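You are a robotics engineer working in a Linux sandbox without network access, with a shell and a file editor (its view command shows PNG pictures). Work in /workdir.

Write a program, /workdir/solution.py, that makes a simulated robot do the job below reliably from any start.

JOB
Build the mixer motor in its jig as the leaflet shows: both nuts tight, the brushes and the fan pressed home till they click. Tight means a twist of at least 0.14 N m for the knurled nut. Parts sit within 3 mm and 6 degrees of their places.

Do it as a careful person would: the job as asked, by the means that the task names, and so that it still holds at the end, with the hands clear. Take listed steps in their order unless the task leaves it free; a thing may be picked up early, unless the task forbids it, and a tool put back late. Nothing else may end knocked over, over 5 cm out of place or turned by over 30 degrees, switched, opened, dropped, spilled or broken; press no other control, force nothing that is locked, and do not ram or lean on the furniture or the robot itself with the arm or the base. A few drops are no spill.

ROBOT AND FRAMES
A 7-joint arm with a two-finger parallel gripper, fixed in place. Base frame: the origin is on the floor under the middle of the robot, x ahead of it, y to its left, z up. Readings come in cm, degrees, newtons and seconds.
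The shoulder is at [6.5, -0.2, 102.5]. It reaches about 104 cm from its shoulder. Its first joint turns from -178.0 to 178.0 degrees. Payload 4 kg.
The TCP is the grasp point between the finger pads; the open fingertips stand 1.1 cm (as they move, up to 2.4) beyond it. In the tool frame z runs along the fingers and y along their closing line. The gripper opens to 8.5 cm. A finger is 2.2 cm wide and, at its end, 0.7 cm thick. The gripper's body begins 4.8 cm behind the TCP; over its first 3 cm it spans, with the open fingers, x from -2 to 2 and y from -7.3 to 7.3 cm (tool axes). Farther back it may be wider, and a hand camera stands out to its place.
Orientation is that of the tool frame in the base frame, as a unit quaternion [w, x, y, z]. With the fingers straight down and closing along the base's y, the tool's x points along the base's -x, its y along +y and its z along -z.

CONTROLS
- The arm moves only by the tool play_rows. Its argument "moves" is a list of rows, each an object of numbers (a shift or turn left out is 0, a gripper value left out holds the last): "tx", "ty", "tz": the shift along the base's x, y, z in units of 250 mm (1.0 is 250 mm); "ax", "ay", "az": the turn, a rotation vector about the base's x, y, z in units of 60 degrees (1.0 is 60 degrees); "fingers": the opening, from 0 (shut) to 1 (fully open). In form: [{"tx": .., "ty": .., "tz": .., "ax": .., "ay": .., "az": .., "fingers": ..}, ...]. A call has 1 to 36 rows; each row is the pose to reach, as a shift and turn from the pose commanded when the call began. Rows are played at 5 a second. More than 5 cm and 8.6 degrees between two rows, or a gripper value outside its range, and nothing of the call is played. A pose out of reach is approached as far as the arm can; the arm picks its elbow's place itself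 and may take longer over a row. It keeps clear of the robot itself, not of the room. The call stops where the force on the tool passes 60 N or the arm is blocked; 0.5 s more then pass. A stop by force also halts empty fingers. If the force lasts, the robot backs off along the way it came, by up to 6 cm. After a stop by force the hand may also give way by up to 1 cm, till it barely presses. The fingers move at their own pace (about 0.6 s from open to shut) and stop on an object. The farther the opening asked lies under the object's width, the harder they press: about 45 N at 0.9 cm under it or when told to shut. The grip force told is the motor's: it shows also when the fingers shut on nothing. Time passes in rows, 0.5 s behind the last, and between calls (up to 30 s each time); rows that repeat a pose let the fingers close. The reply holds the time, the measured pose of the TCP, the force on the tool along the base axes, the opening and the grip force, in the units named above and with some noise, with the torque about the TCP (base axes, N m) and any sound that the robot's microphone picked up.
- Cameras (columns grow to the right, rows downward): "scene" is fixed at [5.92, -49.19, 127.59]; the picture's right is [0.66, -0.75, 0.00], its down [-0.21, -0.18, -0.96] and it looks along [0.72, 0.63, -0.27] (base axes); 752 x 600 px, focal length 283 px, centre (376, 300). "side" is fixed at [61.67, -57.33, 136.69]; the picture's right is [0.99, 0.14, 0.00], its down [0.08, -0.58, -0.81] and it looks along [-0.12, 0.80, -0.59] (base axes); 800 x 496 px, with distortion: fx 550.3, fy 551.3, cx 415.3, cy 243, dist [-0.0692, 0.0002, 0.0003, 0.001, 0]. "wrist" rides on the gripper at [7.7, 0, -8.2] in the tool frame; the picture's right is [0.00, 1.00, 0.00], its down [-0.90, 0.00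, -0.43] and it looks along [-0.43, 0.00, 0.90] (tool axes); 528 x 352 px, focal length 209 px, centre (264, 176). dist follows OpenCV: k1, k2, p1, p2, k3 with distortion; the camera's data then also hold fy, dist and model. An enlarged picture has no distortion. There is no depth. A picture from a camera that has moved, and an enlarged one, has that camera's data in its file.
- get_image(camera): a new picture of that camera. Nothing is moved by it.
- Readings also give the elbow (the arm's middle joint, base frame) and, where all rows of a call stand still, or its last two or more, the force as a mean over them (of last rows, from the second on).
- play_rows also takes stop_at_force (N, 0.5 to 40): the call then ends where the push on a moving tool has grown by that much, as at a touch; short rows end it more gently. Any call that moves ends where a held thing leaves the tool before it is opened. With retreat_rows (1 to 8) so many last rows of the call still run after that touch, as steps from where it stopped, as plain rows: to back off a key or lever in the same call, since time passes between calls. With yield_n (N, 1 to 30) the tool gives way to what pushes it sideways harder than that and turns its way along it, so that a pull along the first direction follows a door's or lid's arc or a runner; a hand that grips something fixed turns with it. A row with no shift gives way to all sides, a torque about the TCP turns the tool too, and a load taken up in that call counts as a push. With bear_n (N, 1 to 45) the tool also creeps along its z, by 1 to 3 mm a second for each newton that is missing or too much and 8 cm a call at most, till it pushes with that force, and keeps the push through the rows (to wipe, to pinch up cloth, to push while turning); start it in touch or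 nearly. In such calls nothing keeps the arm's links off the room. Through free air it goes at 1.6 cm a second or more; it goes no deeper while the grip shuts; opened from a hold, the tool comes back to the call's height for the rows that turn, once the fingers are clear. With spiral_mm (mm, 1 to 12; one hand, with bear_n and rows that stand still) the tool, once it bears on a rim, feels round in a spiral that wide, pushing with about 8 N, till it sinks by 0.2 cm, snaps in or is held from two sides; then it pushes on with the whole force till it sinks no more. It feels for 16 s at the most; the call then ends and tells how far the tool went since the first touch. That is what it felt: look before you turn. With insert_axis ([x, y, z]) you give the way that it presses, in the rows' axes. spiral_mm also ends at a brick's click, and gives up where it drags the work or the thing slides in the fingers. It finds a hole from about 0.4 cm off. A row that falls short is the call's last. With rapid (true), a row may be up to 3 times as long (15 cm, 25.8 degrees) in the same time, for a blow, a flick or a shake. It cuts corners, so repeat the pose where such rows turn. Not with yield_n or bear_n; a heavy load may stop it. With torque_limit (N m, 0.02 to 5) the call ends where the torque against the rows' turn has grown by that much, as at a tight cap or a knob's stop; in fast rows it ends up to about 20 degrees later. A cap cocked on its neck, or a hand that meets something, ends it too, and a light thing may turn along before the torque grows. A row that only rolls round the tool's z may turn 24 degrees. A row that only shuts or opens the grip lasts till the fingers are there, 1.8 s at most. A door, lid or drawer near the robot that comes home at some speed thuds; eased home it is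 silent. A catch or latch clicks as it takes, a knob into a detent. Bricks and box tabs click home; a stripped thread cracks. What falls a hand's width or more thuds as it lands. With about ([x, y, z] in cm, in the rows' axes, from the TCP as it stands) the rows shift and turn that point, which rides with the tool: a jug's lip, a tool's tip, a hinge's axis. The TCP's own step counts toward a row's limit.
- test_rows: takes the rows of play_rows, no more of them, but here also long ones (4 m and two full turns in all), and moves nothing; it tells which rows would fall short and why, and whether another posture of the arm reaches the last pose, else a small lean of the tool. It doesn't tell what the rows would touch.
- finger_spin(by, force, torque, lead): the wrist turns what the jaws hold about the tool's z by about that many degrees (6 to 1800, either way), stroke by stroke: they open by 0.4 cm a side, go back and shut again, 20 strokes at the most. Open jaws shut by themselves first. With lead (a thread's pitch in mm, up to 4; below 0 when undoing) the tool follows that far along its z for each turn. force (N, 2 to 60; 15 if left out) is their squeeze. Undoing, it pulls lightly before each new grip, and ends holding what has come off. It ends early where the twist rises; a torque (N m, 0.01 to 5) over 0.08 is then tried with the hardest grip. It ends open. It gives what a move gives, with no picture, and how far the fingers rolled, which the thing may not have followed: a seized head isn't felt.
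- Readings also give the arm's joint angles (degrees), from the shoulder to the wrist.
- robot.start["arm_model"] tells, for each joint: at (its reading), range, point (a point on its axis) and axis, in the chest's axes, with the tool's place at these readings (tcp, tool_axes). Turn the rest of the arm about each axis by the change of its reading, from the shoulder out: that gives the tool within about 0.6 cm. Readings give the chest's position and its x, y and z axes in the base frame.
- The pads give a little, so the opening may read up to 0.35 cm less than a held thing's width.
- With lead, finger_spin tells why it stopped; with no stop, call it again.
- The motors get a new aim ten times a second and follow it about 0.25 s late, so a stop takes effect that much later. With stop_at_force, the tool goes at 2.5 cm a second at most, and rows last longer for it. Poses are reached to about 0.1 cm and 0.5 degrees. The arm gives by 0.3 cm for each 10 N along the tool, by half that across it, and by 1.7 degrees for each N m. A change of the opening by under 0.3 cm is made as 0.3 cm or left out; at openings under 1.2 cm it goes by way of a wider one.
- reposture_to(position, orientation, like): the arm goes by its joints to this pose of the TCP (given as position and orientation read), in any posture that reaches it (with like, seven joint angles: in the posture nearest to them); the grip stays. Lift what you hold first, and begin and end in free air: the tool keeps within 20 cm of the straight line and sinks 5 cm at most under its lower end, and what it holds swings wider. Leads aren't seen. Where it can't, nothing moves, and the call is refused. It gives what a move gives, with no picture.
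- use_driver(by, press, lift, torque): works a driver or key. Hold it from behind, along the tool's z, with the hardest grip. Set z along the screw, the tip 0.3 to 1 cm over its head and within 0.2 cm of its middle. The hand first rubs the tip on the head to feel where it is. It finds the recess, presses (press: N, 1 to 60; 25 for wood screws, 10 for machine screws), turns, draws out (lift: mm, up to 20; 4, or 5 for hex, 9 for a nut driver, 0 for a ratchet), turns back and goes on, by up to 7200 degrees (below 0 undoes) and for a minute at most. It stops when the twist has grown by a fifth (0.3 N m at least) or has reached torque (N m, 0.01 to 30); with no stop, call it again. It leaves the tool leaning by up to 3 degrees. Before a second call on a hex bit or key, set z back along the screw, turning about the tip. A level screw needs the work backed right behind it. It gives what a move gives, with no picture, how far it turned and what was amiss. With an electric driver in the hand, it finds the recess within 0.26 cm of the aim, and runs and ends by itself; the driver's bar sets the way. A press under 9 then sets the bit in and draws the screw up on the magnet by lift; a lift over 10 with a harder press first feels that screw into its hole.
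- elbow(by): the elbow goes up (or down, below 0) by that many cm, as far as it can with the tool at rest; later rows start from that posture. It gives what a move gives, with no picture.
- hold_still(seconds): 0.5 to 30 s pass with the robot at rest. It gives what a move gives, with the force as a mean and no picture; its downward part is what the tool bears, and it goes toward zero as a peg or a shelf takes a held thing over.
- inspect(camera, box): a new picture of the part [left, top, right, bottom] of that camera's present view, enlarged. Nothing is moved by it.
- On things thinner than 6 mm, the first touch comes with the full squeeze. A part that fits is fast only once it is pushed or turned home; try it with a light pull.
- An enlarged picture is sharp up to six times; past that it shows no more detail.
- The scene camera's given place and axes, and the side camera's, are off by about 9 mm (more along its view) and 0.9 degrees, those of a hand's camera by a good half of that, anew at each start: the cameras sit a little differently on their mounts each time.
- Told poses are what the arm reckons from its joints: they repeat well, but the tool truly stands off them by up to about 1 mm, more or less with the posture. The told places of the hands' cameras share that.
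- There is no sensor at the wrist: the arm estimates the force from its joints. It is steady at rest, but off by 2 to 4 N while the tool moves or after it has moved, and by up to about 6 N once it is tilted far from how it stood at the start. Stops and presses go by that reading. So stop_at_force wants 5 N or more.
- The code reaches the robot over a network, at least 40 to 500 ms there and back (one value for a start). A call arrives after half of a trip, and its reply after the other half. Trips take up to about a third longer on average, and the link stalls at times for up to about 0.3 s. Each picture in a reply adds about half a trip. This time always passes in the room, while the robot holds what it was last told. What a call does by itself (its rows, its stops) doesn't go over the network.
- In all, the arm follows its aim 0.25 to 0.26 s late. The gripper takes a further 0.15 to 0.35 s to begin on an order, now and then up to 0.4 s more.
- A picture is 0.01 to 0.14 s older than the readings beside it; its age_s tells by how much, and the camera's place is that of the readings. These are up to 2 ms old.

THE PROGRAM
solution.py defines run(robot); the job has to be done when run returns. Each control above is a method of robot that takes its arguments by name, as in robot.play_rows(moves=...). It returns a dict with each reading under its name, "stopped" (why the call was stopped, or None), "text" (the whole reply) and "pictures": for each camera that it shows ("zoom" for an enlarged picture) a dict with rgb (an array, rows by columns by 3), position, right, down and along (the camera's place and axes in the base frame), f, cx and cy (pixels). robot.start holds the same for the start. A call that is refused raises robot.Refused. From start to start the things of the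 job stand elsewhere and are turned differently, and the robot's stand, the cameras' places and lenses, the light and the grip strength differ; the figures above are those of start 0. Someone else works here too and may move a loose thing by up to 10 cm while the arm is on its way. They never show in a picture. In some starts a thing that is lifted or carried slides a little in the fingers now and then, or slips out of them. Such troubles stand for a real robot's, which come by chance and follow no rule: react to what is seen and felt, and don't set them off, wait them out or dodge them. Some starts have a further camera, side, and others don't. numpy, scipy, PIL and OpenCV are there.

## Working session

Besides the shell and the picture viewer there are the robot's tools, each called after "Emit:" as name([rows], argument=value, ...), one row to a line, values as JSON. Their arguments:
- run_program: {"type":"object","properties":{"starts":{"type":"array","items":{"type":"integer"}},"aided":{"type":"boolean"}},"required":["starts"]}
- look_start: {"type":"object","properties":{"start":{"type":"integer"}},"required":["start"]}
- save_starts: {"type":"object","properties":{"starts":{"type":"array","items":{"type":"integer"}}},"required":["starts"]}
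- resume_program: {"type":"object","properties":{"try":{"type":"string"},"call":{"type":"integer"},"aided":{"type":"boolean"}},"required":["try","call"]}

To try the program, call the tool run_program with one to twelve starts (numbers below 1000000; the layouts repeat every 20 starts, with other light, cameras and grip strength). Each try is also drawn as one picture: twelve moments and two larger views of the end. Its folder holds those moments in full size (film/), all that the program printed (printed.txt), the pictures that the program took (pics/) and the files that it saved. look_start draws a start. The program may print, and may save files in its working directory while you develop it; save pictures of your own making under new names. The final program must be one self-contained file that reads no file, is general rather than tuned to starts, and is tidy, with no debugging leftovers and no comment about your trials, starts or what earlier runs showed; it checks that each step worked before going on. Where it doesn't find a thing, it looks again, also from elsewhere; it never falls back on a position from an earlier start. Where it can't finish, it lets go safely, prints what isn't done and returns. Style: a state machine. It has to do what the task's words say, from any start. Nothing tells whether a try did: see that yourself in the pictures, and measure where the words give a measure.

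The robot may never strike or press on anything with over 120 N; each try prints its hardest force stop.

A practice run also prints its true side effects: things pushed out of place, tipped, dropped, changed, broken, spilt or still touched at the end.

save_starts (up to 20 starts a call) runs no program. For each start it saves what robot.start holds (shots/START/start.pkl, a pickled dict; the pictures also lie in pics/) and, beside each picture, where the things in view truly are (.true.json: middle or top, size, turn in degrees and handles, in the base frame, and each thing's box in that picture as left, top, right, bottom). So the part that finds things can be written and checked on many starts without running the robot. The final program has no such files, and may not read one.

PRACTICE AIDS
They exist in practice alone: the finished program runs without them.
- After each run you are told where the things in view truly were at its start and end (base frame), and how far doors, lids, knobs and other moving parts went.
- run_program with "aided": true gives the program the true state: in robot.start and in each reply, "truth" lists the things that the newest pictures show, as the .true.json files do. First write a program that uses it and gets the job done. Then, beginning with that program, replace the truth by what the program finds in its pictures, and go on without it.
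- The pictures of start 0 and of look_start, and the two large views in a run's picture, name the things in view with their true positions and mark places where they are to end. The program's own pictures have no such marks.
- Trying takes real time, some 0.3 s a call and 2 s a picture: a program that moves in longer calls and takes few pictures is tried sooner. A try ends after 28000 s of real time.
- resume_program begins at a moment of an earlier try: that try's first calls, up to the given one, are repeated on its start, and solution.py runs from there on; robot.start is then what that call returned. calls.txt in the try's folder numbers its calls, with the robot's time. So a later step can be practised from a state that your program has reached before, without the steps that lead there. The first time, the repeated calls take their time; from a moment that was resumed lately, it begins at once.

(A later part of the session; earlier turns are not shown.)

```bash
cd /workdir && cat src/60_grasp.py src/62_staging.py src/70_hand.py
```

```text
# ---------------------------------------------------------------- the steps, and grasps that suit them

# A grip pinches a line that runs along the part's z, from z0 to z1. `yaws` are the headings of the
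# hand camera in the part's frame (None: any); the pads keep above `floor` (None: the grip only serves to shift the part).
Grip = namedtuple("Grip", "at z0 z1 floor width yaws cost")
ACROSS = (0, 180)
ALONG = (90, 270)
ASLANT = tuple(a + b for a in ACROSS for b in (-45, -30, -15, 15, 30, 45))
GRIPS = {
    "lower bracket": [Grip(at, 13.6, 16.5, 13.4, 0.58, yaws, cost) for at in STUDS for yaws, cost in ((ALONG, 0), (None, 0.6))]
                     + [Grip(at, 5.6, 8.0, None, 0.58, ALONG + ACROSS, 0.3) for at in STUDS],
    "bearing": [Grip((0, 0), 0.15, 0.7, 0.13, 2.2, None, 0)],
    "air baffle": [Grip((0, 0), 0.8, 1.7, 0.8, 6.1, ACROSS, 0), Grip((0, 0), 0.8, 1.7, 0.8, 6.1, ASLANT, 0.8)],
    "field coil": [Grip((0, 0), 3.8, 6.3, 3.5, 5.5, ACROSS, 0), Grip((0, 0), 3.8, 6.3, 3.5, 5.7, ASLANT, 1.5)],
    "armature": [Grip((0, 0), 11.5, 13.5, 10.9, 2.38, None, 0), Grip((0, 0), 6, 9, 3, 3.57, None, 3),
                 Grip((0, 0), 6.5, 9, None, 3.57, None, 0),
                 Grip((0, 0), 0.2, 1.8, None, 0.78, None, 6), Grip((0, 0), 14.7, 16.2, None, 0.78, None, 6)],
    "sleeve": [Grip((0, 0), 2.2, 4.2, 1.2, 1.2, None, 0)],
    "upper bracket": [Grip((0, 0), 1.2, 3.1, 1.0, 6.4, ACROSS, 0)]
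                     + [Grip((0, y), 1.2, 3.1, 0.8, 2.2, ALONG, 3) for y in (2.5, -2.5)],
    "nut": [Grip((0, 0), 0.7, 1.6, 0.8, 1.9, None, 0)],
    "brush": [Grip((-1.35, 0), 0, 1.4, 0.2, 1.4, (0,), 0), Grip((-0.85, 0), 0, 1.4, None, 1.4, ACROSS, 0),
              Grip((0, 0), 0.3, 1.1, None, 3.4, ALONG, 2)],
    "fan": [Grip((0, 0), 0, 1.2, 0.1, 5.0, None, 0)],
}

# A step brings a part to one of its `homes` in the motor's frame, going along `way` for `lead` cm from
# where it first meets the motor; the last `tight` cm take force. It may be let go `drops` short of home.
# `pitch` is the range of angles between the fingers and the part's axis, with the best in the middle.
# It is aimed from `hover` cm off, by the `guide`: how far round the entry to look, and at which parts.
Step = namedtuple("Step", "title kind homes way lead tight drops pitch hover guide")
BY_STUD, BY_STUDS = (3.4, ("lower bracket",)), (7.0, ("lower bracket",))


def turned(home, step):
    return [home @ spin(Z, angle) for angle in range(0, 360, step)]


STEPS = [
    Step("lower bracket", "lower bracket", turned(shift(), 180), -Z, 0.8, 0, (0,), (-15, 0, 35), 1.2, (10.0, ("jig",))),
    Step("lower bearing", "bearing", turned(shift(z=1.7), 15), -Z, 0.4, 0.4, (0.27, 0.4), (30, 35, 50), 1.2, (6.0, ("lower bracket",))),
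    Step("air baffle", "air baffle", turned(shift(z=3.6), 180), -Z, 11.7, 0, (2.0, 2.3, 2.6, 3.0), (-10, 0, 20), 2.0, BY_STUDS),
    Step("field coil", "field coil", turned(shift(z=4.28), 180), -Z, 11.4, 0, (0,), (-10, 0, 20), 2.0, BY_STUDS),
    Step("armature", "armature", turned(shift(z=0.8), 15), -Z, 10.7, 0, (0,), (-10, 0, 60), 1.0, (7.0, None)),
    *[Step("sleeve", "sleeve", turned(shift(x, 0, 10.45), 15), -Z, 6.25, 0, (0, 0.5), (-10, 0, 50), 2.0, BY_STUD) for x, _ in STUDS],
    Step("upper bracket", "upper bracket", turned(shift(z=12.15), 180), -Z, 3.85, 0, (0,), (-10, 0, 20), 2.5, BY_STUDS),
    Step("upper bearing", "bearing", turned(shift(z=15.5), 15), -Z, 3.0, 2.8, (0.27, 0.4), (0, 0, 0), 2.5, (3.4, ("armature",))),
    *[Step("nut", "nut", turned(shift(x, 0, 15.22), 15), -Z, 1.45, 0.6, (0.3,), (0, 0, 0), 2.5, BY_STUD) for x, _ in STUDS],
    *[Step("brush", "brush", [shift(0, 3.2 * side, 12.3) @ spin(Z, -90 * side)], -side * Y, 1.7, 0.8, (0.8,), (0, 0, 0), 1.0,
           (5.0, ("upper bracket",))) for side in (1, -1)],
    Step("fan", "fan", turned(shift(z=17.0), 30), -Z, 1.5, 1.2, (0,), (0, 0, 0), 5.0, (3.4, ("armature",))),
]
Grasp = namedtuple("Grasp", "hold grip pitch")      # `hold` is the tool's pose in the part's frame
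Placing = namedtuple("Placing", "cost home drop")


def pad_corners(width):
    tip = tip_reach(width)
    return np.array([(x, 0, z) for x in (-1.1, 1.1) for z in (tip, tip - 3.8)])


def grasps(thing, arm, table, pitches, fitting):
    """Grasps from above that keep off the table, for fitting the thing or for shifting it, each with its cost."""
    up = thing.pose[2, :3]
    outward = thing.pose[:3, :3].T @ (thing.centre - arm.shoulder) * (1, 1, 0)
    level = heading(up if np.hypot(*up[:2]) > 0.15 else outward)
    for grip in [grip for grip in GRIPS[thing.kind] if grip.floor is not None or not fitting]:
        tip, corners = tip_reach(grip.width), pad_corners(grip.width)
        line = np.c_[np.tile(grip.at, (12, 1)), np.linspace(grip.z0, grip.z1, 12)]
        for yaw in grip.yaws or level + np.arange(0, 360, 15):
            for pitch in pitches:
                rotation = turn(Z, yaw) @ turn(Y, -pitch) @ tool_down(0)
                if rotation[:, 2] @ up > -0.45 or abs(rotation[:, 1] @ up) > (0.45 if fitting else 0.72):
                    continue
                for aside in (0,) if pitch == 0 and up[2] > 0.9 else (0, -0.4, 0.4, -0.7, 0.7, -0.88, 0.88):
                    hold = pose(line.mean(0) - rotation @ (aside, 0, tip - 1.4), rotation)
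                    lowest = min(hand_lowest(thing.pose @ hold, opening) for opening in (grip.width, open_wide(grip)))
                    clearance = 0.17 if between(rotation[:, 2], -up) < 15 else 0.09
                    back = (table + clearance - lowest) / -(rotation[:, 2] @ up)
                    if fitting and rotation[2, 2] < -0.2:
                        back = max(back, (grip.floor - carry(hold, corners)[:, 2].min()) / -rotation[2, 2])
                    hold = hold @ shift(z=-max(back, 0))
                    local = carry(inv(hold), line)
                    inside = (np.abs(local[:, 0]) < 1.02) & (local[:, 2] < tip - 0.03)
                    if inside.mean() > min(0.4, 0.6 / (grip.z1 - grip.z0)):
                        off_centre = abs(local[inside, 0].mean())
                        yield grip.cost + 1.5 * (1 - inside.mean()) + 0.2 * off_centre + 2 * abs(rotation[:, 1] @ up), Grasp(hold, grip, pitch)


def tightness(gap, least=0.15):
    return math.inf if gap < least else 0.25 * max(0.0, 1 / gap - 1)


def open_wide(grip):
    return min(FULL_OPEN, grip.width + 1.2)


def pick_cost(thing, grasp, room):
    opening, tool = open_wide(grasp.grip), thing.pose @ grasp.hold
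    if hand_gap(grasp.hold, opening, thing.solid.skin, 0.3) < 0.2:
        return math.inf
    return tightness(min(room.hand_gap(tool @ shift(z=-back), opening, 1.0) for back in (0, 2, 4.5)), 0.1)


def best_placing(arm, room, step, frame, hold, width):
    """The cheapest way to bring a part, held so, to one of the step's homes."""
    way, best = frame[:3, :3] @ step.way, Placing(math.inf, None, 0)
    homes = [home @ spin(Z, -heading(hold[:, 1])) for home in step.homes] if step.kind in ROUND else step.homes
    costs = [max(strain(arm, pose(-way * back) @ frame @ home @ hold) for back in (0, step.lead + step.hover)) for home in homes]
    for cost, index in sorted(zip(costs, range(len(costs)))):
        for drop in step.drops:
            if cost + 0.5 * (drop - step.drops[0]) < best.cost:
                tool = frame @ homes[index] @ hold
                gap = min(room.hand_gap(pose(-way * back) @ tool, width + 0.8, 1.0)
                          for back in np.linspace(drop + 0.12, max(step.lead, 3), 3))
                best = min(best, Placing(cost + 0.5 * (drop - step.drops[0]) + tightness(gap, 0.08), homes[index], drop), key=lambda p: p.cost)
    return best


def best_grasp(arm, room, thing, candidates, place_cost):
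    """The cheapest of these grasps, counting the pick and what follows it."""
    ranked = []
    for cost, grasp in candidates:
        tool = thing.pose @ grasp.hold
        cost += max(strain(arm, tool), strain(arm, shift(z=4) @ tool), strain(arm, tool @ shift(z=-4.5)))
        cost += sum(1.5 for tried in thing.tried if apart(tried, tool) < 1.5 and np.trace(tried[:3, :3].T @ tool[:3, :3]) > 2.9)
        if cost < math.inf:
            ranked.append((cost, grasp))
    best_cost, best = math.inf, None
    for cost, grasp in sorted(ranked, key=lambda pair: pair[0]):
        if cost < best_cost:
            cost += pick_cost(thing, grasp, room)
        if cost < best_cost:
            cost += place_cost(grasp)
        if cost < best_cost:
            best_cost, best = cost, grasp
    return best_cost, best


def grasp_for_step(arm, room, thing, step, frame):
    least, best, most = step.pitch
    known = {}

    def place_cost(grasp):
        hold = grasp.hold
        if step.kind in ROUND:
            hold = spin(Z, -heading(hold[:, 1])) @ hold
        key = (np.round(hold, 2) + 0.0).tobytes()
        if key not in known:
            known[key] = best_placing(arm, room, step, frame, hold, grasp.grip.width).cost
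        return known[key]

    candidates = grasps(thing, arm, room.bench.support(thing.centre), range(least, most + 1, 5), True)
    return best_grasp(arm, room, thing, [(cost + abs(grasp.pitch - best) / 25, grasp) for cost, grasp in candidates], place_cost)


# ---------------------------------------------------------------- putting a thing down for a better grasp

class Staging:
    """Ways to put a thing down on bare table. `sequel` tells what it then costs to go on with it."""

    def __init__(self, arm, bench, thing, sequel):
        self.arm, self.bench, self.thing, self.sequel = arm, bench, thing, sequel
        self.room, self.sequels, self.known = Room(bench, thing), {}, {}
        self.taken = cKDTree(np.vstack([other.skin for other in bench.things + bench.mirages if other is not thing])[:, :2])
        self.spots = self.free_spots()

    def free_spots(self):
        """Points with room round them within easy reach, well apart, each with its cost."""
        arm, jig = self.arm, self.bench.all("jig")[0]
        polar = np.array([(bearing, distance) for bearing in np.arange(-40, 100, 2.0) for distance in range(40, 68, 2)])
        angle = np.radians(polar[:, 0])
        points = arm.shoulder[:2] + polar[:, 1:] * np.c_[np.cos(angle), np.sin(angle)]
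        clear = self.taken.query(points)[0] - min(self.thing.solid.size, 4.5)
        edge = inset(self.bench.outline, points) - min(self.thing.solid.size, 4.5)
        costs = (3 * ramp(clear, 5.5, 0.8) + 2 * ramp(edge, 10, 2) + ramp(np.abs(polar[:, 1] - 54), 5, 16)
                 + ramp(np.linalg.norm(points - jig.centre[:2], axis=1), 18, 8)
                 + np.linalg.norm(points - self.thing.centre[:2], axis=1) / 50)
        spots = []
        for i in np.argsort(costs):
            if clear[i] > 0.8 and edge[i] > 2 and len(spots) < 6 and all(math.dist(points[i], p[:2]) > 6 for _, p in spots):
                spots.append((costs[i], np.r_[points[i], self.bench.height]))
        return spots

    def after(self, index, placed):
        lying = abs(placed[2, 2]) < 0.5
        yaw = heading(placed[:, 2]) if lying else 0 if self.thing.kind in (*ROUND, "fan") else heading(placed[:, 0])
        key = (index, round(placed[2, 2], 1), round(yaw / 30) % 12)
        if key not in self.sequels:
            self.sequels[key] = self.sequel(Thing(self.thing.kind, placed))
        return self.sequels[key]

    def best(self, hold, width):
        """The cheapest resting pose for the thing, held so, and its cost."""
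        arm, kind, solid, options = self.arm, self.thing.kind, self.thing.solid, []
        quarters = [turn(hold[:3, 1] * (1, 1, 0), angle) for angle in range(0, 360, 90)]
        fallen = [swing(up, Z) for up in ups(kind, KINDS[kind].falls, -hold[:3, 2])]
        for rotation in [quarter for quarter in quarters if rests_well(kind, quarter)] + fallen:
            if (rotation @ hold[:3, 2])[2] < -0.45:
                for index, (cost, point) in enumerate(self.spots):
                    first = at_rest(solid, rotation, point)
                    drop = self.bench.height - hand_lowest(first @ hold, width + 0.8)
                    if drop < (0.45 if kind == "brush" else 0.1):
                        for yaw in range(0, 360, 30):
                            placed = nudged(first, (0, 0, 0, 0, 0, yaw), solid.middle)
                            options.append((cost + 4 * max(drop, 0) + strain(arm, placed @ hold), index, placed))
        best_cost, best = math.inf, None
        for cost, index, placed in sorted(options, key=lambda option: option[0]):
            if cost < best_cost:
                footprint, tool = carry(placed, solid.skin[::5]), placed @ hold
                if self.taken.query(footprint[:, :2])[0].min() < 0.8 or inset(self.bench.outline, footprint).min() < 1.5:
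                    continue
                cost += strain(arm, tool @ shift(z=-4.5)) + 2 * tightness(self.room.hand_gap(tool, min(width + 0.8, FULL_OPEN), 1.0), 0.5)
            if cost < best_cost:
                cost += self.after(index, placed)
            if cost < best_cost:
                best_cost, best = cost, placed
        return best_cost, best

    def grasp(self):
        """The cheapest grasp with which to shift the thing, and its cost."""
        def place_cost(grasp):
            hold = grasp.hold
            if self.thing.kind in ROUND:
                hold = spin(Z, -heading(hold[:, 1])) @ hold
            key = (np.round(hold, 1) + 0.0).tobytes()
                self.known[key] = self.best(hold, grasp.grip.width)[0]

        def unease(grasp):
            """For a leaning hand, and for the lever of the thing's weight."""
            pinch = carry(thing.pose, (*grasp.grip.at, (grasp.grip.z0 + grasp.grip.z1) / 2))
            return between((thing.pose @ grasp.hold)[:3, 2], -Z) / 50 + math.dist(pinch[:2], thing.centre[:2]) / 2.5

        thing = self.thing
        candidates = grasps(thing, self.arm, self.bench.support(thing.centre), range(-180, 180, 10), False)
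        return best_grasp(self.arm, self.room, thing, [(cost + unease(grasp), grasp) for cost, grasp in candidates], place_cost)


def lies_on(upper, lower):
    """Whether a thing that does not rest flat has some of its body right over the other."""
    if upper.flat or np.linalg.norm(upper.centre - lower.centre) > upper.solid.size + lower.solid.size:
        return False
    above, below = upper.skin, lower.skin
    distance, nearest = cKDTree(below[:, :2]).query(above[:, :2])
    near = distance < 0.3
    return bool(near.any() and above[near, 2].mean() > below[nearest[near], 2].mean())


def crowds(thing, frame):
    """Whether a loose thing lies where the lower bracket is to stand."""
    return bool((np.abs(carry(inv(frame), thing.skin)[:, :2]) < (5.3, 3.2)).all(1).any())


# ---------------------------------------------------------------- the hand at work

SQUEEZE = {"air baffle": 0.6, "fan": 0.9}       # how far under a thing's width the fingers are told to go, if not 1 cm


def fit_in_hand(view, thing, grip, guess, screens, spread, usual):
    """The pose of a held thing, and the share of its contour found.

    One picture tells distances poorly, so the plainest account that fits is taken: the thing lies within
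    `spread` of the guess; or, with less than the `usual` share there, it has sunk and turned, or slid any way.
    """
    axes, pivot = view.tool[:3, :3], (*grip.at, (grip.z0 + grip.z1) / 2)
    span = np.arange(-20, 21) * 0.11
    offsets = np.array([(x, 0, z) for x in span for z in span]) @ axes.T
    doubts = 0.06 * np.hypot(offsets[:, 0], offsets[:, 1]) + np.where(offsets[:, 2] > 0, 0.06, -0.02) * offsets[:, 2]

    def placing(x):
        """For a shift, then turns about the closing line, the thing's axis and the tool's x."""
        return nudged(guess, np.r_[x[:3], rotvec(turn(axes[:, 1], x[3]) @ turn(guess[:3, 2], x[4]) @ turn(axes[:, 0], x[5]))], pivot)

    def scan(pitches, rolls):
        turns = [np.array([0, 0, 0, pitch, roll, 0.0]) for pitch in pitches for roll in rolls]
        scores = np.array([sweep(thing.solid, placing(x), offsets, [view], 0.11, screens) - doubts for x in turns])
        best, offset = np.unravel_index(scores.argmax(), scores.shape)
        return np.r_[offsets[offset], turns[best][3:]]

    def fit(start, sigma, margin):
        x, share = align([(view, thing.solid, placing, screens)], (*sigma, 0.4), 0.3, start)
        return share - margin, placing(x), share

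    near = fit(None, (*spread, 1), 0)
    if near[0] > 0.92 * usual:
        return near[1:]
    step = float(np.clip(18 / thing.solid.size, 2.0, 8))
    slid = scan(np.arange(-round(45 / step), round(45 / step) + 1) * step, [0])
    if thing.kind not in ROUND:
        slid = scan([slid[3]], np.arange(-5, 6) * 2.5)
        slid = scan(slid[3] + np.arange(-3, 4) * step, [slid[4]])
    fits = [near, fit(slid, (0.04, 0.04, 2, 20, 6), 0.06), fit(slid, (2, 2, 2, 20, 6), 0.16)]
    note("hand fit", shares=[found[2] for found in fits])
    return max(fits, key=lambda found: found[0])[1:]


class Worker:
    """Looking, carrying and gripping, with a record of the bench and of what the hand holds."""

    def __init__(self, robot):
        self.arm, self.bench = Arm(robot), None
        self.held = self.grasp = self.hold = self.origin = None
        self.unsure, self.shares = False, []

    def room(self, *ignored):
        load = carry(inv(self.hold), self.held.solid.skin[::2]) if self.held else None
        return Room(self.bench, self.held, *ignored, load=load)

    # -- moving

    def approach(self, goal, opening=None):
        """Follow a free way toward the goal. Returns whether the tool got there."""
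        arm = self.arm
        for _ in range(4):
            path = route(arm, self.room(), goal, opening or arm.opening, 2.5 if self.held else 4.0)
            if arm.play(path or [goal], opening) or not arm.shied:
                break
        if arm.stopped and not arm.shied:
            raise Trouble("the arm was stopped on its way")
        if 1.0 < apart(arm.tool, goal) < 4.0:
            arm.go(goal, 2.0)
        return apart(arm.tool, goal) < 1.0 and np.linalg.norm(rotvec(goal @ inv(arm.tool))) < 5

    def rise(self, anew=False):
        """Go up into the free air, and take the arm's usual posture there if it has lost it, or `anew`."""
        arm = self.arm
        bearing, roll = arm.here()[[0, 5]]
        if arm.joints[5] < 0 and abs(arm.joints[4]) > 60:       # a mirrored wrist has its range on the other side
            roll = min(roll, -60) if arm.joints[6] > 0 else max(roll, 60)
        arrived = self.approach(arm.from_polar([bearing, 45, arm.shoulder[2] + 8, 0, 0, np.clip(roll, -140, 140)]))
        if (anew or arm.twisted or not arrived) and arm.tool[2, 3] > arm.shoulder[2]:
            arm.reposture()

    def travel(self, goal, opening=None):
        """Go there past everything. The fingers narrow at the start of the way, but widen at its end."""
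        arm = self.arm
        narrow = opening if opening is not None and opening < arm.opening else None
        if arm.twisted or not self.approach(goal, narrow):
            self.rise(anew=True)
            if not self.approach(goal, narrow):
                raise Trouble("the arm fell short")
        if opening is not None and opening > arm.opening + 0.3:
            arm.set_fingers(opening)

    def edge_on(self, goal, pace, force=7):
        """Go straight on toward the goal until the tool is really held up. Returns whether it got there."""
        arm = self.arm
        for _ in range(8):
            before = apart(arm.tool, goal)
            if arm.go(goal, pace, stop_at_force=force):
                return True
            if before - apart(arm.tool, goal) < 0.07:
                break
        return False

    # -- looking

    def viewpoints(self, point, distance):
        """Poses from which the hand camera has this point before it, clear of the fingers."""
        arm = self.arm
        bearing = arm.polar(pose(point))[0]
        ray = unit(arm.eye.mount[:3, :3] @ (0, -0.1, 1))
        for lean in (0, -15, -30, -45, 15):
            for roll in range(-140, 141, 35):
                rotation = arm.from_polar([bearing, 1, 0, 0, lean, roll])[:3, :3]
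                yield pose(point - rotation @ (arm.eye.mount[:3, 3] + ray * distance), rotation), abs(lean) / 60

    def view_of(self, thing, earlier, margin):
        """Go where the thing shows well, from a new side, and take its picture."""
        arm, room = self.arm, self.room()
        points = carry(thing.pose, thing.solid.contours(carry(inv(thing.pose), thing.centre + 30 * Z))[:, :3])
        middle, size = (points.min(0) + points.max(0)) / 2, np.linalg.norm(np.ptp(points, axis=0)) / 2
        screens, ranked, roll = self.bench.screens(middle, thing), [], arm.here()[5]
        for extra in (0, 4, 8, 14):
            for tool, cost in self.viewpoints(middle, 12.4 + 1.3 * (size + margin) + extra):
                sight = carry(tool, arm.eye.mount[:3, 3]) - middle
                cost += extra / 10 + strain(arm, tool) + apart(tool, arm.tool) / 60 + abs(arm.polar(tool)[5] - roll) / 250
                cost += sum(max(0, 42 - between(sight, view.camera[:3, 3] - middle)) / 14 for view in earlier)
                cost += max(0, between(sight, Z) - 35) / 15
                ranked.append((cost, tool))
        best_cost, best = math.inf, None
        for cost, tool in sorted(ranked, key=lambda pair: pair[0]):
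            if cost < best_cost and room.gap(tool, FULL_OPEN) > 2.5:
                hidden = np.zeros(len(points[::8]), bool)
                for solid, at in screens:
                    hidden |= solid.hides(carry(inv(at), points[::8] + 0.1 * Z), carry(inv(at) @ tool, arm.eye.mount[:3, 3]))
                if cost + 4 * hidden.mean() < best_cost:
                    best_cost, best = cost + 4 * hidden.mean(), tool
        if best is None:
            raise Trouble(f"there is no place from which to see the {thing.kind}")
        self.travel(best, FULL_OPEN)
        return arm.look_at(points, margin)

    def views_of(self, thing, margin=2.0):
        first = self.view_of(thing, [], margin)
        return [first, self.view_of(thing, [first], margin)]

    # -- gripping

    def take(self, thing, grasp):
        """Pick the thing up, after a last look at it from close by; after a miss, a little lower."""
        arm, opening = self.arm, open_wide(grasp.grip)
        thing.tried.append(thing.pose @ grasp.hold)
        self.travel(thing.pose @ grasp.hold @ shift(z=-4.5), opening)
        view = arm.look_at(thing.skin[::10], 0.8)
        screens = self.bench.screens(thing.centre, thing)
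        placed, share = refine(thing.solid, thing.pose, [view], (0.15, 0.15, 0.02, 0.2, 0.2, 0.5), 0.3, screens)
        note("pre-grasp", thing, placed, share, [view])
        if share < 0.33:
            raise Trouble(f"the {thing.kind} is no longer there")
        thing.pose = placed
        goal = shift(z=-0.07 * (thing.misses % 3)) @ thing.pose @ grasp.hold
        if not self.edge_on(goal, 0.4):
            thing.misses = 0
            arm.go(arm.tool @ shift(z=-4), 1.0)
            raise Trouble(f"the fingers met something at the {thing.kind}")
        for _ in range(3):
            if apart(goal, arm.tool) > 0.06:
                arm.go(goal, 0.5)
        arm.set_fingers(max(0.0, grasp.grip.width - SQUEEZE.get(thing.kind, 1.0)))
        note("closed", width=arm.opening, want=grasp.grip.width, force=arm.force, err=arm.tool[:3, 3] - goal[:3, 3])
        if not -0.5 < arm.opening - grasp.grip.width < 0.25:
            arm.set_fingers(opening)
            arm.go(arm.tool @ shift(z=-4), 1.0)
            thing.misses += 1
            raise Trouble(f"the fingers missed the {thing.kind}")
        hold = inv(thing.pose) @ arm.tool
        hold = hold @ shift(y=carry(inv(hold), (*grasp.grip.at, grasp.grip.z1))[1])
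        self.held, self.grasp, self.hold, self.shares = thing, grasp, hold, [0.4]
        arm.gripping, thing.tried = True, []
        self.check_hold((0.08, 0.08, 0.015, 0.3))
        self.origin = arm.tool
        arm.go(shift(z=4) @ arm.tool, 0.7)

    def check_hold(self, spread=None, least=0.0):
        """See how the thing lies in the fingers, and record that if it has moved by `least`. Returns whether it has slid."""
        arm, thing, before = self.arm, self.held, self.hold
        notable = 0.1 + 0.025 * thing.solid.size
        if spread is None:      # seen from right above, a small thing hardly shows its height
            sight = arm.tool[:3, :3] @ (arm.eye.mount[:3, 3] - carry(inv(self.hold), thing.solid.middle))
            spread = (0.03, 0.03, 0.3 if thing.solid.size > 3 else 0.02 + 0.28 * ramp(between(sight, Z), 15, 32), 2.0)
        for _ in range(2):
            view = arm.look_at(carry(arm.tool @ inv(self.hold), thing.solid.skin[::10]), 1.0)
            guess = view.tool @ inv(self.hold)
            screens = self.bench.screens(guess[:3, 3], thing)
            placed, share = fit_in_hand(view, thing, self.grasp.grip, guess, screens, spread, max(self.shares))
            self.shares.append(share)
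            moved = farthest(thing.solid, guess, placed)
            note("in hand", thing, placed, share, [view], by=moved, slid=(inv(view.tool) @ placed @ self.hold)[:3, 3], turn=rotvec(inv(view.tool) @ placed @ self.hold))
            if share > 0.3 and moved > least * notable:
                self.hold = inv(placed) @ view.tool
            if moved < 0.6:
                break
        thing.pose = arm.tool @ inv(self.hold)
        swung = between(self.hold[2, :3], self.grasp.hold[2, :3]) > (4 if thing.kind == "armature" else 20)
        pinch = (*self.grasp.grip.at, self.grasp.grip.z1)
        self.unsure = share < 0.3 or swung or math.dist(carry(inv(self.hold), pinch), carry(inv(self.grasp.hold), pinch)) > 1.0
        note("SLID", when=self.unsure or farthest(thing.solid, inv(before), inv(self.hold)) > notable, kind=thing.kind, by=farthest(thing.solid, inv(before), inv(self.hold)), unsure=self.unsure)
        return farthest(thing.solid, inv(before), inv(self.hold)) > notable

    def let_go(self):
        arm, thing, width = self.arm, self.held, self.grasp.grip.width
        thing.pose, arm.gripping = arm.tool @ inv(self.hold), False
        self.held = self.grasp = self.hold = None
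        arm.set_fingers(min(FULL_OPEN, width + 0.8))
```

```bash
cd /workdir && sed -n 1,330p src/80_job.py
```

```text
# ---------------------------------------------------------------- the state machine

PECKS = [(0.11, angle) for angle in (0, 180, 60, 240, 120, 300)] + [(0.22, angle) for angle in range(0, 360, 40)]
BRUSH_TRIES = [(0, 0), (0, 0.14), (0, -0.14), (0.13, 0.05), (-0.13, 0.05), (0, 0.28), (0, -0.26),
               (0.13, 0.2), (-0.13, 0.2), (0.13, -0.12), (-0.13, -0.12), (0.25, 0.05), (-0.25, 0.05)]
CIRCLES = [(radius, angle) for radius in (0.1, 0.2) for angle in range(0, 360, 45)]
SPAN = (-34, 104)                                          # the bearings that the survey takes in
RINGS = ((42, -8, 18), (53, -13, 15), (62, -18, 13))       # distance, lean and spacing of the survey's views
FAIR = 4.0                                                 # a grasp that costs more is worth a regrasp
PATIENCE = 12                                              # troubles in one step before the job is given up
MENDS = {"bearing": "seat", "nut": "screw", "brush": "pinch", "fan": "seat"}


class Job(Worker):
    """Each state is a method that returns the name of the next state."""

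    def __init__(self, robot):
        super().__init__(robot)
        self.jig = self.part = self.views = self.first_chart = self.chosen = self.placing = self.bias = self.reason = None
        self.done, self.flaws = [], []
        self.staging = self.entering = self.fast = False
        self.troubles = self.searches = self.mends = 0

    @property
    def step(self):
        return STEPS[len(self.done)]

    @property
    def frame(self):
        """The motor's frame: that of the lower bracket, once it stands in the jig."""
        return self.done[0].pose if self.done else self.jig.pose @ shift(z=1.0)

    def advance(self, state):
        """Run one state. Returns the next one, which after a trouble is its remedy."""
        try:
            return getattr(self, state)()
        except (Trouble, self.arm.robot.Refused, ArithmeticError, LookupError, ValueError, cv2.error) as trouble:
            note(f"TROUBLE in {state}: {trouble}" + ("" if isinstance(trouble, Trouble) else traceback.format_exc()[-600:]))
            self.troubles, self.reason = self.troubles + 1, str(trouble)
            if self.troubles > PATIENCE + 6:
                return None
            if self.troubles > PATIENCE + (3 if self.arm.gripping else 0):
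                return "leave"
            return getattr(trouble, "remedy", "recover")

    # -- after a trouble

    def recover(self):
        if self.held:
            return "withdraw" if self.entering else "set_down"
        return "verify" if self.entering else "choose" if self.bench else "survey"

    def withdraw(self):
        """Draw the part back out the way it came, to put it down and take it anew."""
        self.entering = not self.edge_on(self.backed_off(), 0.3, 12)
        return "release" if self.entering else "set_down"

    def slipped(self):
        """The part has left the fingers: it may be on its way into the motor, or anywhere on the table."""
        thing = self.held
        thing.pose, thing.examined = self.arm.tool @ inv(self.hold), False
        self.held = self.grasp = self.hold = None
        self.arm.go(shift(z=3) @ self.arm.tool, 0.8)
        self.entering = bool(self.placing) and math.dist(thing.centre[:2], self.jig.centre[:2]) < 9
        if self.entering:
            return "trace"
        self.bench.things.remove(thing)
        return "survey"

    def leave(self):
        """Ease down whatever is still in the hand, and draw the hand clear."""
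        if self.arm.gripping:
            self.edge_on(pose(Z * (self.bench.height - self.room().lowest(self.arm.tool, self.arm.opening))) @ self.arm.tool, 0.4)
            self.let_go()
        self.held = None
        if self.bench:
            self.rise()
        return None

    # -- finding things

    def glide(self, polar):
        """Move through the free air high over the bench."""
        arm = self.arm
        for _ in range(4):
            if arm.play(eased(arm, arm.here(), np.array(polar, float), 4.0), FULL_OPEN):
                return
            if not arm.shied:
                break
        raise Trouble("the arm was stopped on its way")

    def survey(self):
        """Take pictures all over the table; each new search does so from other places."""
        arm, level, self.entering = self.arm, self.arm.shoulder[2] + 4.5, False
        if self.bench:
            self.rise()
        else:
            arm.go(shift(z=max(0.0, level + 2 - arm.tool[2, 3])) @ arm.tool, 3.0, FULL_OPEN)
            arm.reposture(0)
        self.views, span = [], SPAN
        for ring, (distance, lean, spacing) in enumerate(RINGS):
            bearings = np.arange(span[1] - self.searches * 0.4 % 1 * spacing, span[0] - spacing / 2, -spacing)
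            bearings, views = bearings[::-1] if ring == 1 else bearings, []
            for bearing in bearings:
                self.glide([bearing, distance - 2 * (self.searches % 3), level, 0, lean, 0])
                views.append(arm.look([132, 12 - 6 * ring, 396, 188 - 6 * ring]))
            if arm.eye.table is None:
                arm.eye.table = table_colour([view.rgb for view in views])
            seen = [bearing for bearing, view in zip(bearings, views) if hue_map(view, "table")[:120, 130:400].mean() > 0.05]
            span = np.clip((min(seen) - 18, max(seen) + 18), *SPAN) if seen else span
            self.views += [view for view in views if hue_map(view, "table").mean() > 0.02]
        self.searches += 1
        return "take_stock" if self.bench else "calibrate"

    def calibrate(self):
        """Find the jig, and with it the true place of the hand camera."""
        arm, views = self.arm, []
        placed = find_jig(self.views, table_height(self.views))
        if placed is None:
            raise Trouble("the jig is not in sight")
        jig = Thing("jig", placed)
        bearing, top = arm.polar(placed)[0], placed[:3, 3] + 1.8 * Z
        for roll, lean, height in ((-120, (0, 0), 22), (-120, (0, 0), 36), (0, (0, 0), 36), (0, (0, 0), 22),
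                                   (0, (30, 0), 21), (0, (-30, 0), 21), (0, (0, -28), 21), (120, (0, 0), 22)):
            rotation = arm.from_polar([bearing, 1, 0, *lean, roll])[:3, :3]
            self.glide(arm.polar(pose(top + rotation[:, 2] * height / rotation[2, 2], rotation)))
            arm.raise_elbow(6)
            views.append(arm.look_at(jig.skin[::20], 2.0))
        jig.pose, misfit = calibrate(arm.eye, views, placed)
        note("calibrated", jig=jig.pose[:3, 3], misfit=misfit)
        if misfit > 0.12:
            raise Trouble("the views of the jig disagree")
        self.jig, self.bench = jig, Bench(jig.pose[2, 3])
        self.bench.things.append(jig)
        return "take_stock"

    def missing(self):
        return [kind for kind in KINDS for _ in range(KINDS[kind].count - len(self.bench.all(kind)))]

    def take_stock(self):
        """Strike out what is no longer in its place, and find what is missing."""
        bench = self.bench
        if not bench.all("leaflet"):
            bench.things += find_leaflet(Chart(bench, self.views, self.jig.centre, 70, 0.8), self.arm.shoulder)
        chart = Chart(bench, self.views, self.jig.centre, 62)
        bench.outline = table_outline(chart)
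        bench.things = [thing for thing in bench.things if thing.fitted or thing.kind not in KINDS or still_there(chart, thing)]
        census(chart, self.missing(), self.first_chart)
        note("stock", job=self)
        self.views, self.first_chart = None, self.first_chart or chart
        return "survey" if self.searches == 1 and (self.missing() or not bench.all("leaflet")) else "choose"

    def refute(self, thing, why):
        """Strike out a thing that was likely never there, and look for it anew."""
        self.bench.things.remove(thing)
        self.bench.mirages.append(thing)
        raise Trouble(why, "survey")

    def examine(self, thing):
        """Look at a loose thing from close by, to see just how it lies; in doubt, from a third side too."""
        views = self.views_of(thing)
        placed, share, flat = fit_closely(self.bench, thing, views)
        if share > 0.15 and (share < 0.36 or not flat):
            views.append(self.view_of(thing, views, 2.0))
            placed, share, flat = fit_closely(self.bench, thing, views)
        note("located", thing, placed, share, views, flat=flat)
        if share < (0.28 if thing.solid.size > 3 else 0.33):
            self.refute(thing, f"the {thing.kind} is not where it was seen")
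        thing.pose, thing.flat, thing.examined = placed, flat, True

    # -- choosing what to pick up, and how

    def choose(self):
        self.entering, self.placing = False, None
        if len(self.done) == len(STEPS) or self.troubles > PATIENCE:
            return "leave"
        loose = [thing for thing in self.bench.loose() if thing.kind == self.step.kind]
        if not loose:
            self.reason = f"no {self.step.kind} is to be found"
            return "survey" if self.searches < 9 else "leave"
        self.arm.raise_elbow(35)
        self.part = min(loose, key=lambda thing: np.linalg.norm(thing.centre - self.jig.centre) - 30 * thing.shifts)
        self.examine(self.part)
        return "plan"

    def step_cost(self, thing, *ignored):
        return grasp_for_step(self.arm, self.room(thing, *ignored), thing, self.step, self.frame)

    def stage(self, thing):
        """Where to shift a thing: the step's part so that the step can follow, any other out of the way."""
        def sequel(shifted):
            if thing is self.part:
                handy = 1.5 * Z - unit((shifted.centre - self.arm.shoulder) * (1, 1, 0))
                return min(self.step_cost(shifted, thing)[0], 13 - 3 * shifted.pose[:3, 2] @ handy)
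            distance = np.linalg.norm(shifted.centre - self.part.centre)
            return 6 * ramp(distance, 16, 8) + between(shifted.pose[:3, 2], Z) / 15 * (thing.kind not in ("armature", "sleeve"))

        return Staging(self.arm, self.bench, thing, sequel)

    def neighbours(self, thing):
        """The other loose things, the nearest first, each with its distance."""
        tree = cKDTree(thing.skin)
        others = [(tree.query(other.skin)[0].min(), other) for other in self.bench.loose() if other is not thing]
        return sorted(others, key=lambda pair: pair[0])

    def way_to_shift(self, thing, chain=()):
        """The thing and a grasp to shift it by; or, if others hinder that, one of them and a grasp for that."""
        near = [other for distance, other in self.neighbours(thing) if distance < 6 and other not in chain]
        loads = [other for other in near if lies_on(other, thing)]
        if not loads and thing.shifts < 3:
            options = []
            for placed in either_end(thing.kind, thing.pose):
                thing.pose = placed
                options.append((*self.stage(thing).grasp(), placed))
            _, grasp, thing.pose = min(options, key=lambda option: option[0])
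            if grasp:
                return thing, grasp
        for other in (loads or near)[:3] if len(chain) < 2 else ():
            found = self.way_to_shift(other, (*chain, thing))
            if found:
                return found
        return None

    def next_move(self):
        """What to pick up next, by which grasp, and whether it is only to be shifted."""
        part, loose = self.part, self.bench.loose()
        for thing in loose if not self.done else ():
            found = thing is not part and crowds(thing, self.frame) and self.way_to_shift(thing, (part,))
            if found:
                return (*found, True)
        cost, grasp = self.step_cost(part)
        ready = grasp and (part.flat or part.shifts > 1) and not any(lies_on(other, part) for other in loose if other is not part)
        if ready and (cost < FAIR or part.shifts):
            return part, grasp, False
        if part.shifts and not grasp:
            for thing in sorted(loose, key=lambda thing: min(np.linalg.norm(thing.centre - at.centre) for at in (part, self.jig)))[1:5]:
                found = self.step_cost(part, thing)[1] and self.way_to_shift(thing, (part,))
                if found:
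                    return (*found, True)
        found = self.way_to_shift(part)
        if found:
            return (*found, True)
        if grasp:
            return part, grasp, False
        if part.doubted:
            self.refute(part, f"there is no way to grasp the {part.kind}")
        part.doubted = True
        raise Trouble(f"there is no way to grasp the {part.kind}")

    def plan(self):
        """Settle on the next move, looking closely at whatever the hand or the thing would pass narrowly."""
        doubtful = [other for distance, other in self.neighbours(self.part) if distance < 1.0 and not other.examined]
        if not doubtful:
            thing, grasp, self.staging = self.next_move()
            self.chosen = (thing, grasp)
            tools = [thing.pose @ grasp.hold @ shift(z=-back) for back in (0, 2, 4.5)]
            doubtful = [other for other in self.bench.loose() if not other.examined
                        and (other is thing or min(hand_gap(tool, open_wide(grasp.grip), other.skin) for tool in tools) < 0.9)]
            note("grasp", kind=thing.kind, staging=self.staging, pitch=grasp.pitch, hold=grasp.hold[:3, 3], polar=self.arm.polar(tools[0]))
        for other in doubtful:
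            self.examine(other)
        return "plan" if doubtful else "pick"

    def pick(self):
        self.take(*self.chosen)
        return "set_down" if self.staging else "bring"

    def set_down(self):
        """Put the thing in the hand down on bare table; or back where it was, if it is about to slip or nothing better is found."""
        arm, thing, goal = self.arm, self.held, None
        for _ in range(3):
            if not self.check_hold() and goal is not None:
                break
            at_origin = apart(arm.tool, shift(z=4) @ self.origin) < 0.5
            placed = None if self.unsure and at_origin else self.stage(thing).best(self.hold, self.grasp.grip.width)[1]
            goal = self.origin if placed is None else placed @ self.hold
            goal = shift(z=max(0.0, self.bench.height + 0.12 - hand_lowest(goal, self.grasp.grip.width))) @ goal
            note("set down", back=placed is None, at=goal[:3, 3], polar=arm.polar(goal))
            if placed is None and at_origin:
                break
            self.travel(shift(z=3 if placed is not None else 4) @ goal)
        if self.edge_on(shift(z=0.7) @ goal, 0.5, 9):
            arm.go(shift(z=0.5) @ goal, 0.2)
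            arm.go(goal, 0.1, stop_at_force=7)
        self.check_hold(least=1)
        self.let_go()
        thing.examined, thing.flat, thing.shifts = False, True, thing.shifts + (placed is not None)
        arm.go(arm.tool @ shift(z=-4.5), 0.8)
        return "choose"

    # -- fitting a part

    @property
    def home(self):
        """The part's place in the motor, as the hand camera last had it."""
        return self.bias @ self.frame @ self.placing.home

    @property
    def way(self):
        return self.frame[:3, :3] @ self.step.way

    def goal(self, short):
        """The tool's pose with the held part this far short of home."""
        return pose(-self.way * short) @ self.home @ self.hold

    def shortfall(self):
        placed = self.arm.tool @ inv(self.hold) if self.held else self.part.pose
        return float((self.home[:3, 3] - placed[:3, 3]) @ self.way)

    def bring(self):
        """Settle how the part, as it lies in the fingers now, is to go in, and carry it to the motor."""
        self.check_hold()
        if self.unsure:
            raise Trouble(f"the {self.step.kind} has slid too far in the fingers")
        placing = best_placing(self.arm, self.room(), self.step, self.frame, self.hold, self.grasp.grip.width)
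        if placing.home is None:
            raise Trouble(f"the {self.step.kind} can't be fitted as it is held")
        self.bias, self.placing = np.eye(4), placing
        note("placing", cost=placing.cost, drop=placing.drop, polar=self.arm.polar(self.goal(0)))
        self.arm.heard, self.fast, self.mends = [], self.step.kind not in MENDS, 0
        self.travel(self.goal(self.step.lead + self.step.hover))
        self.entering = True
        return "aim"

    def anchor(self, view, point, reach=9.0, kinds=None):
        """How the motor's parts round this point stand off their recorded places, as this view has them."""
        def moved(x):
            return pose(point) @ twist(x) @ pose(-point)
```

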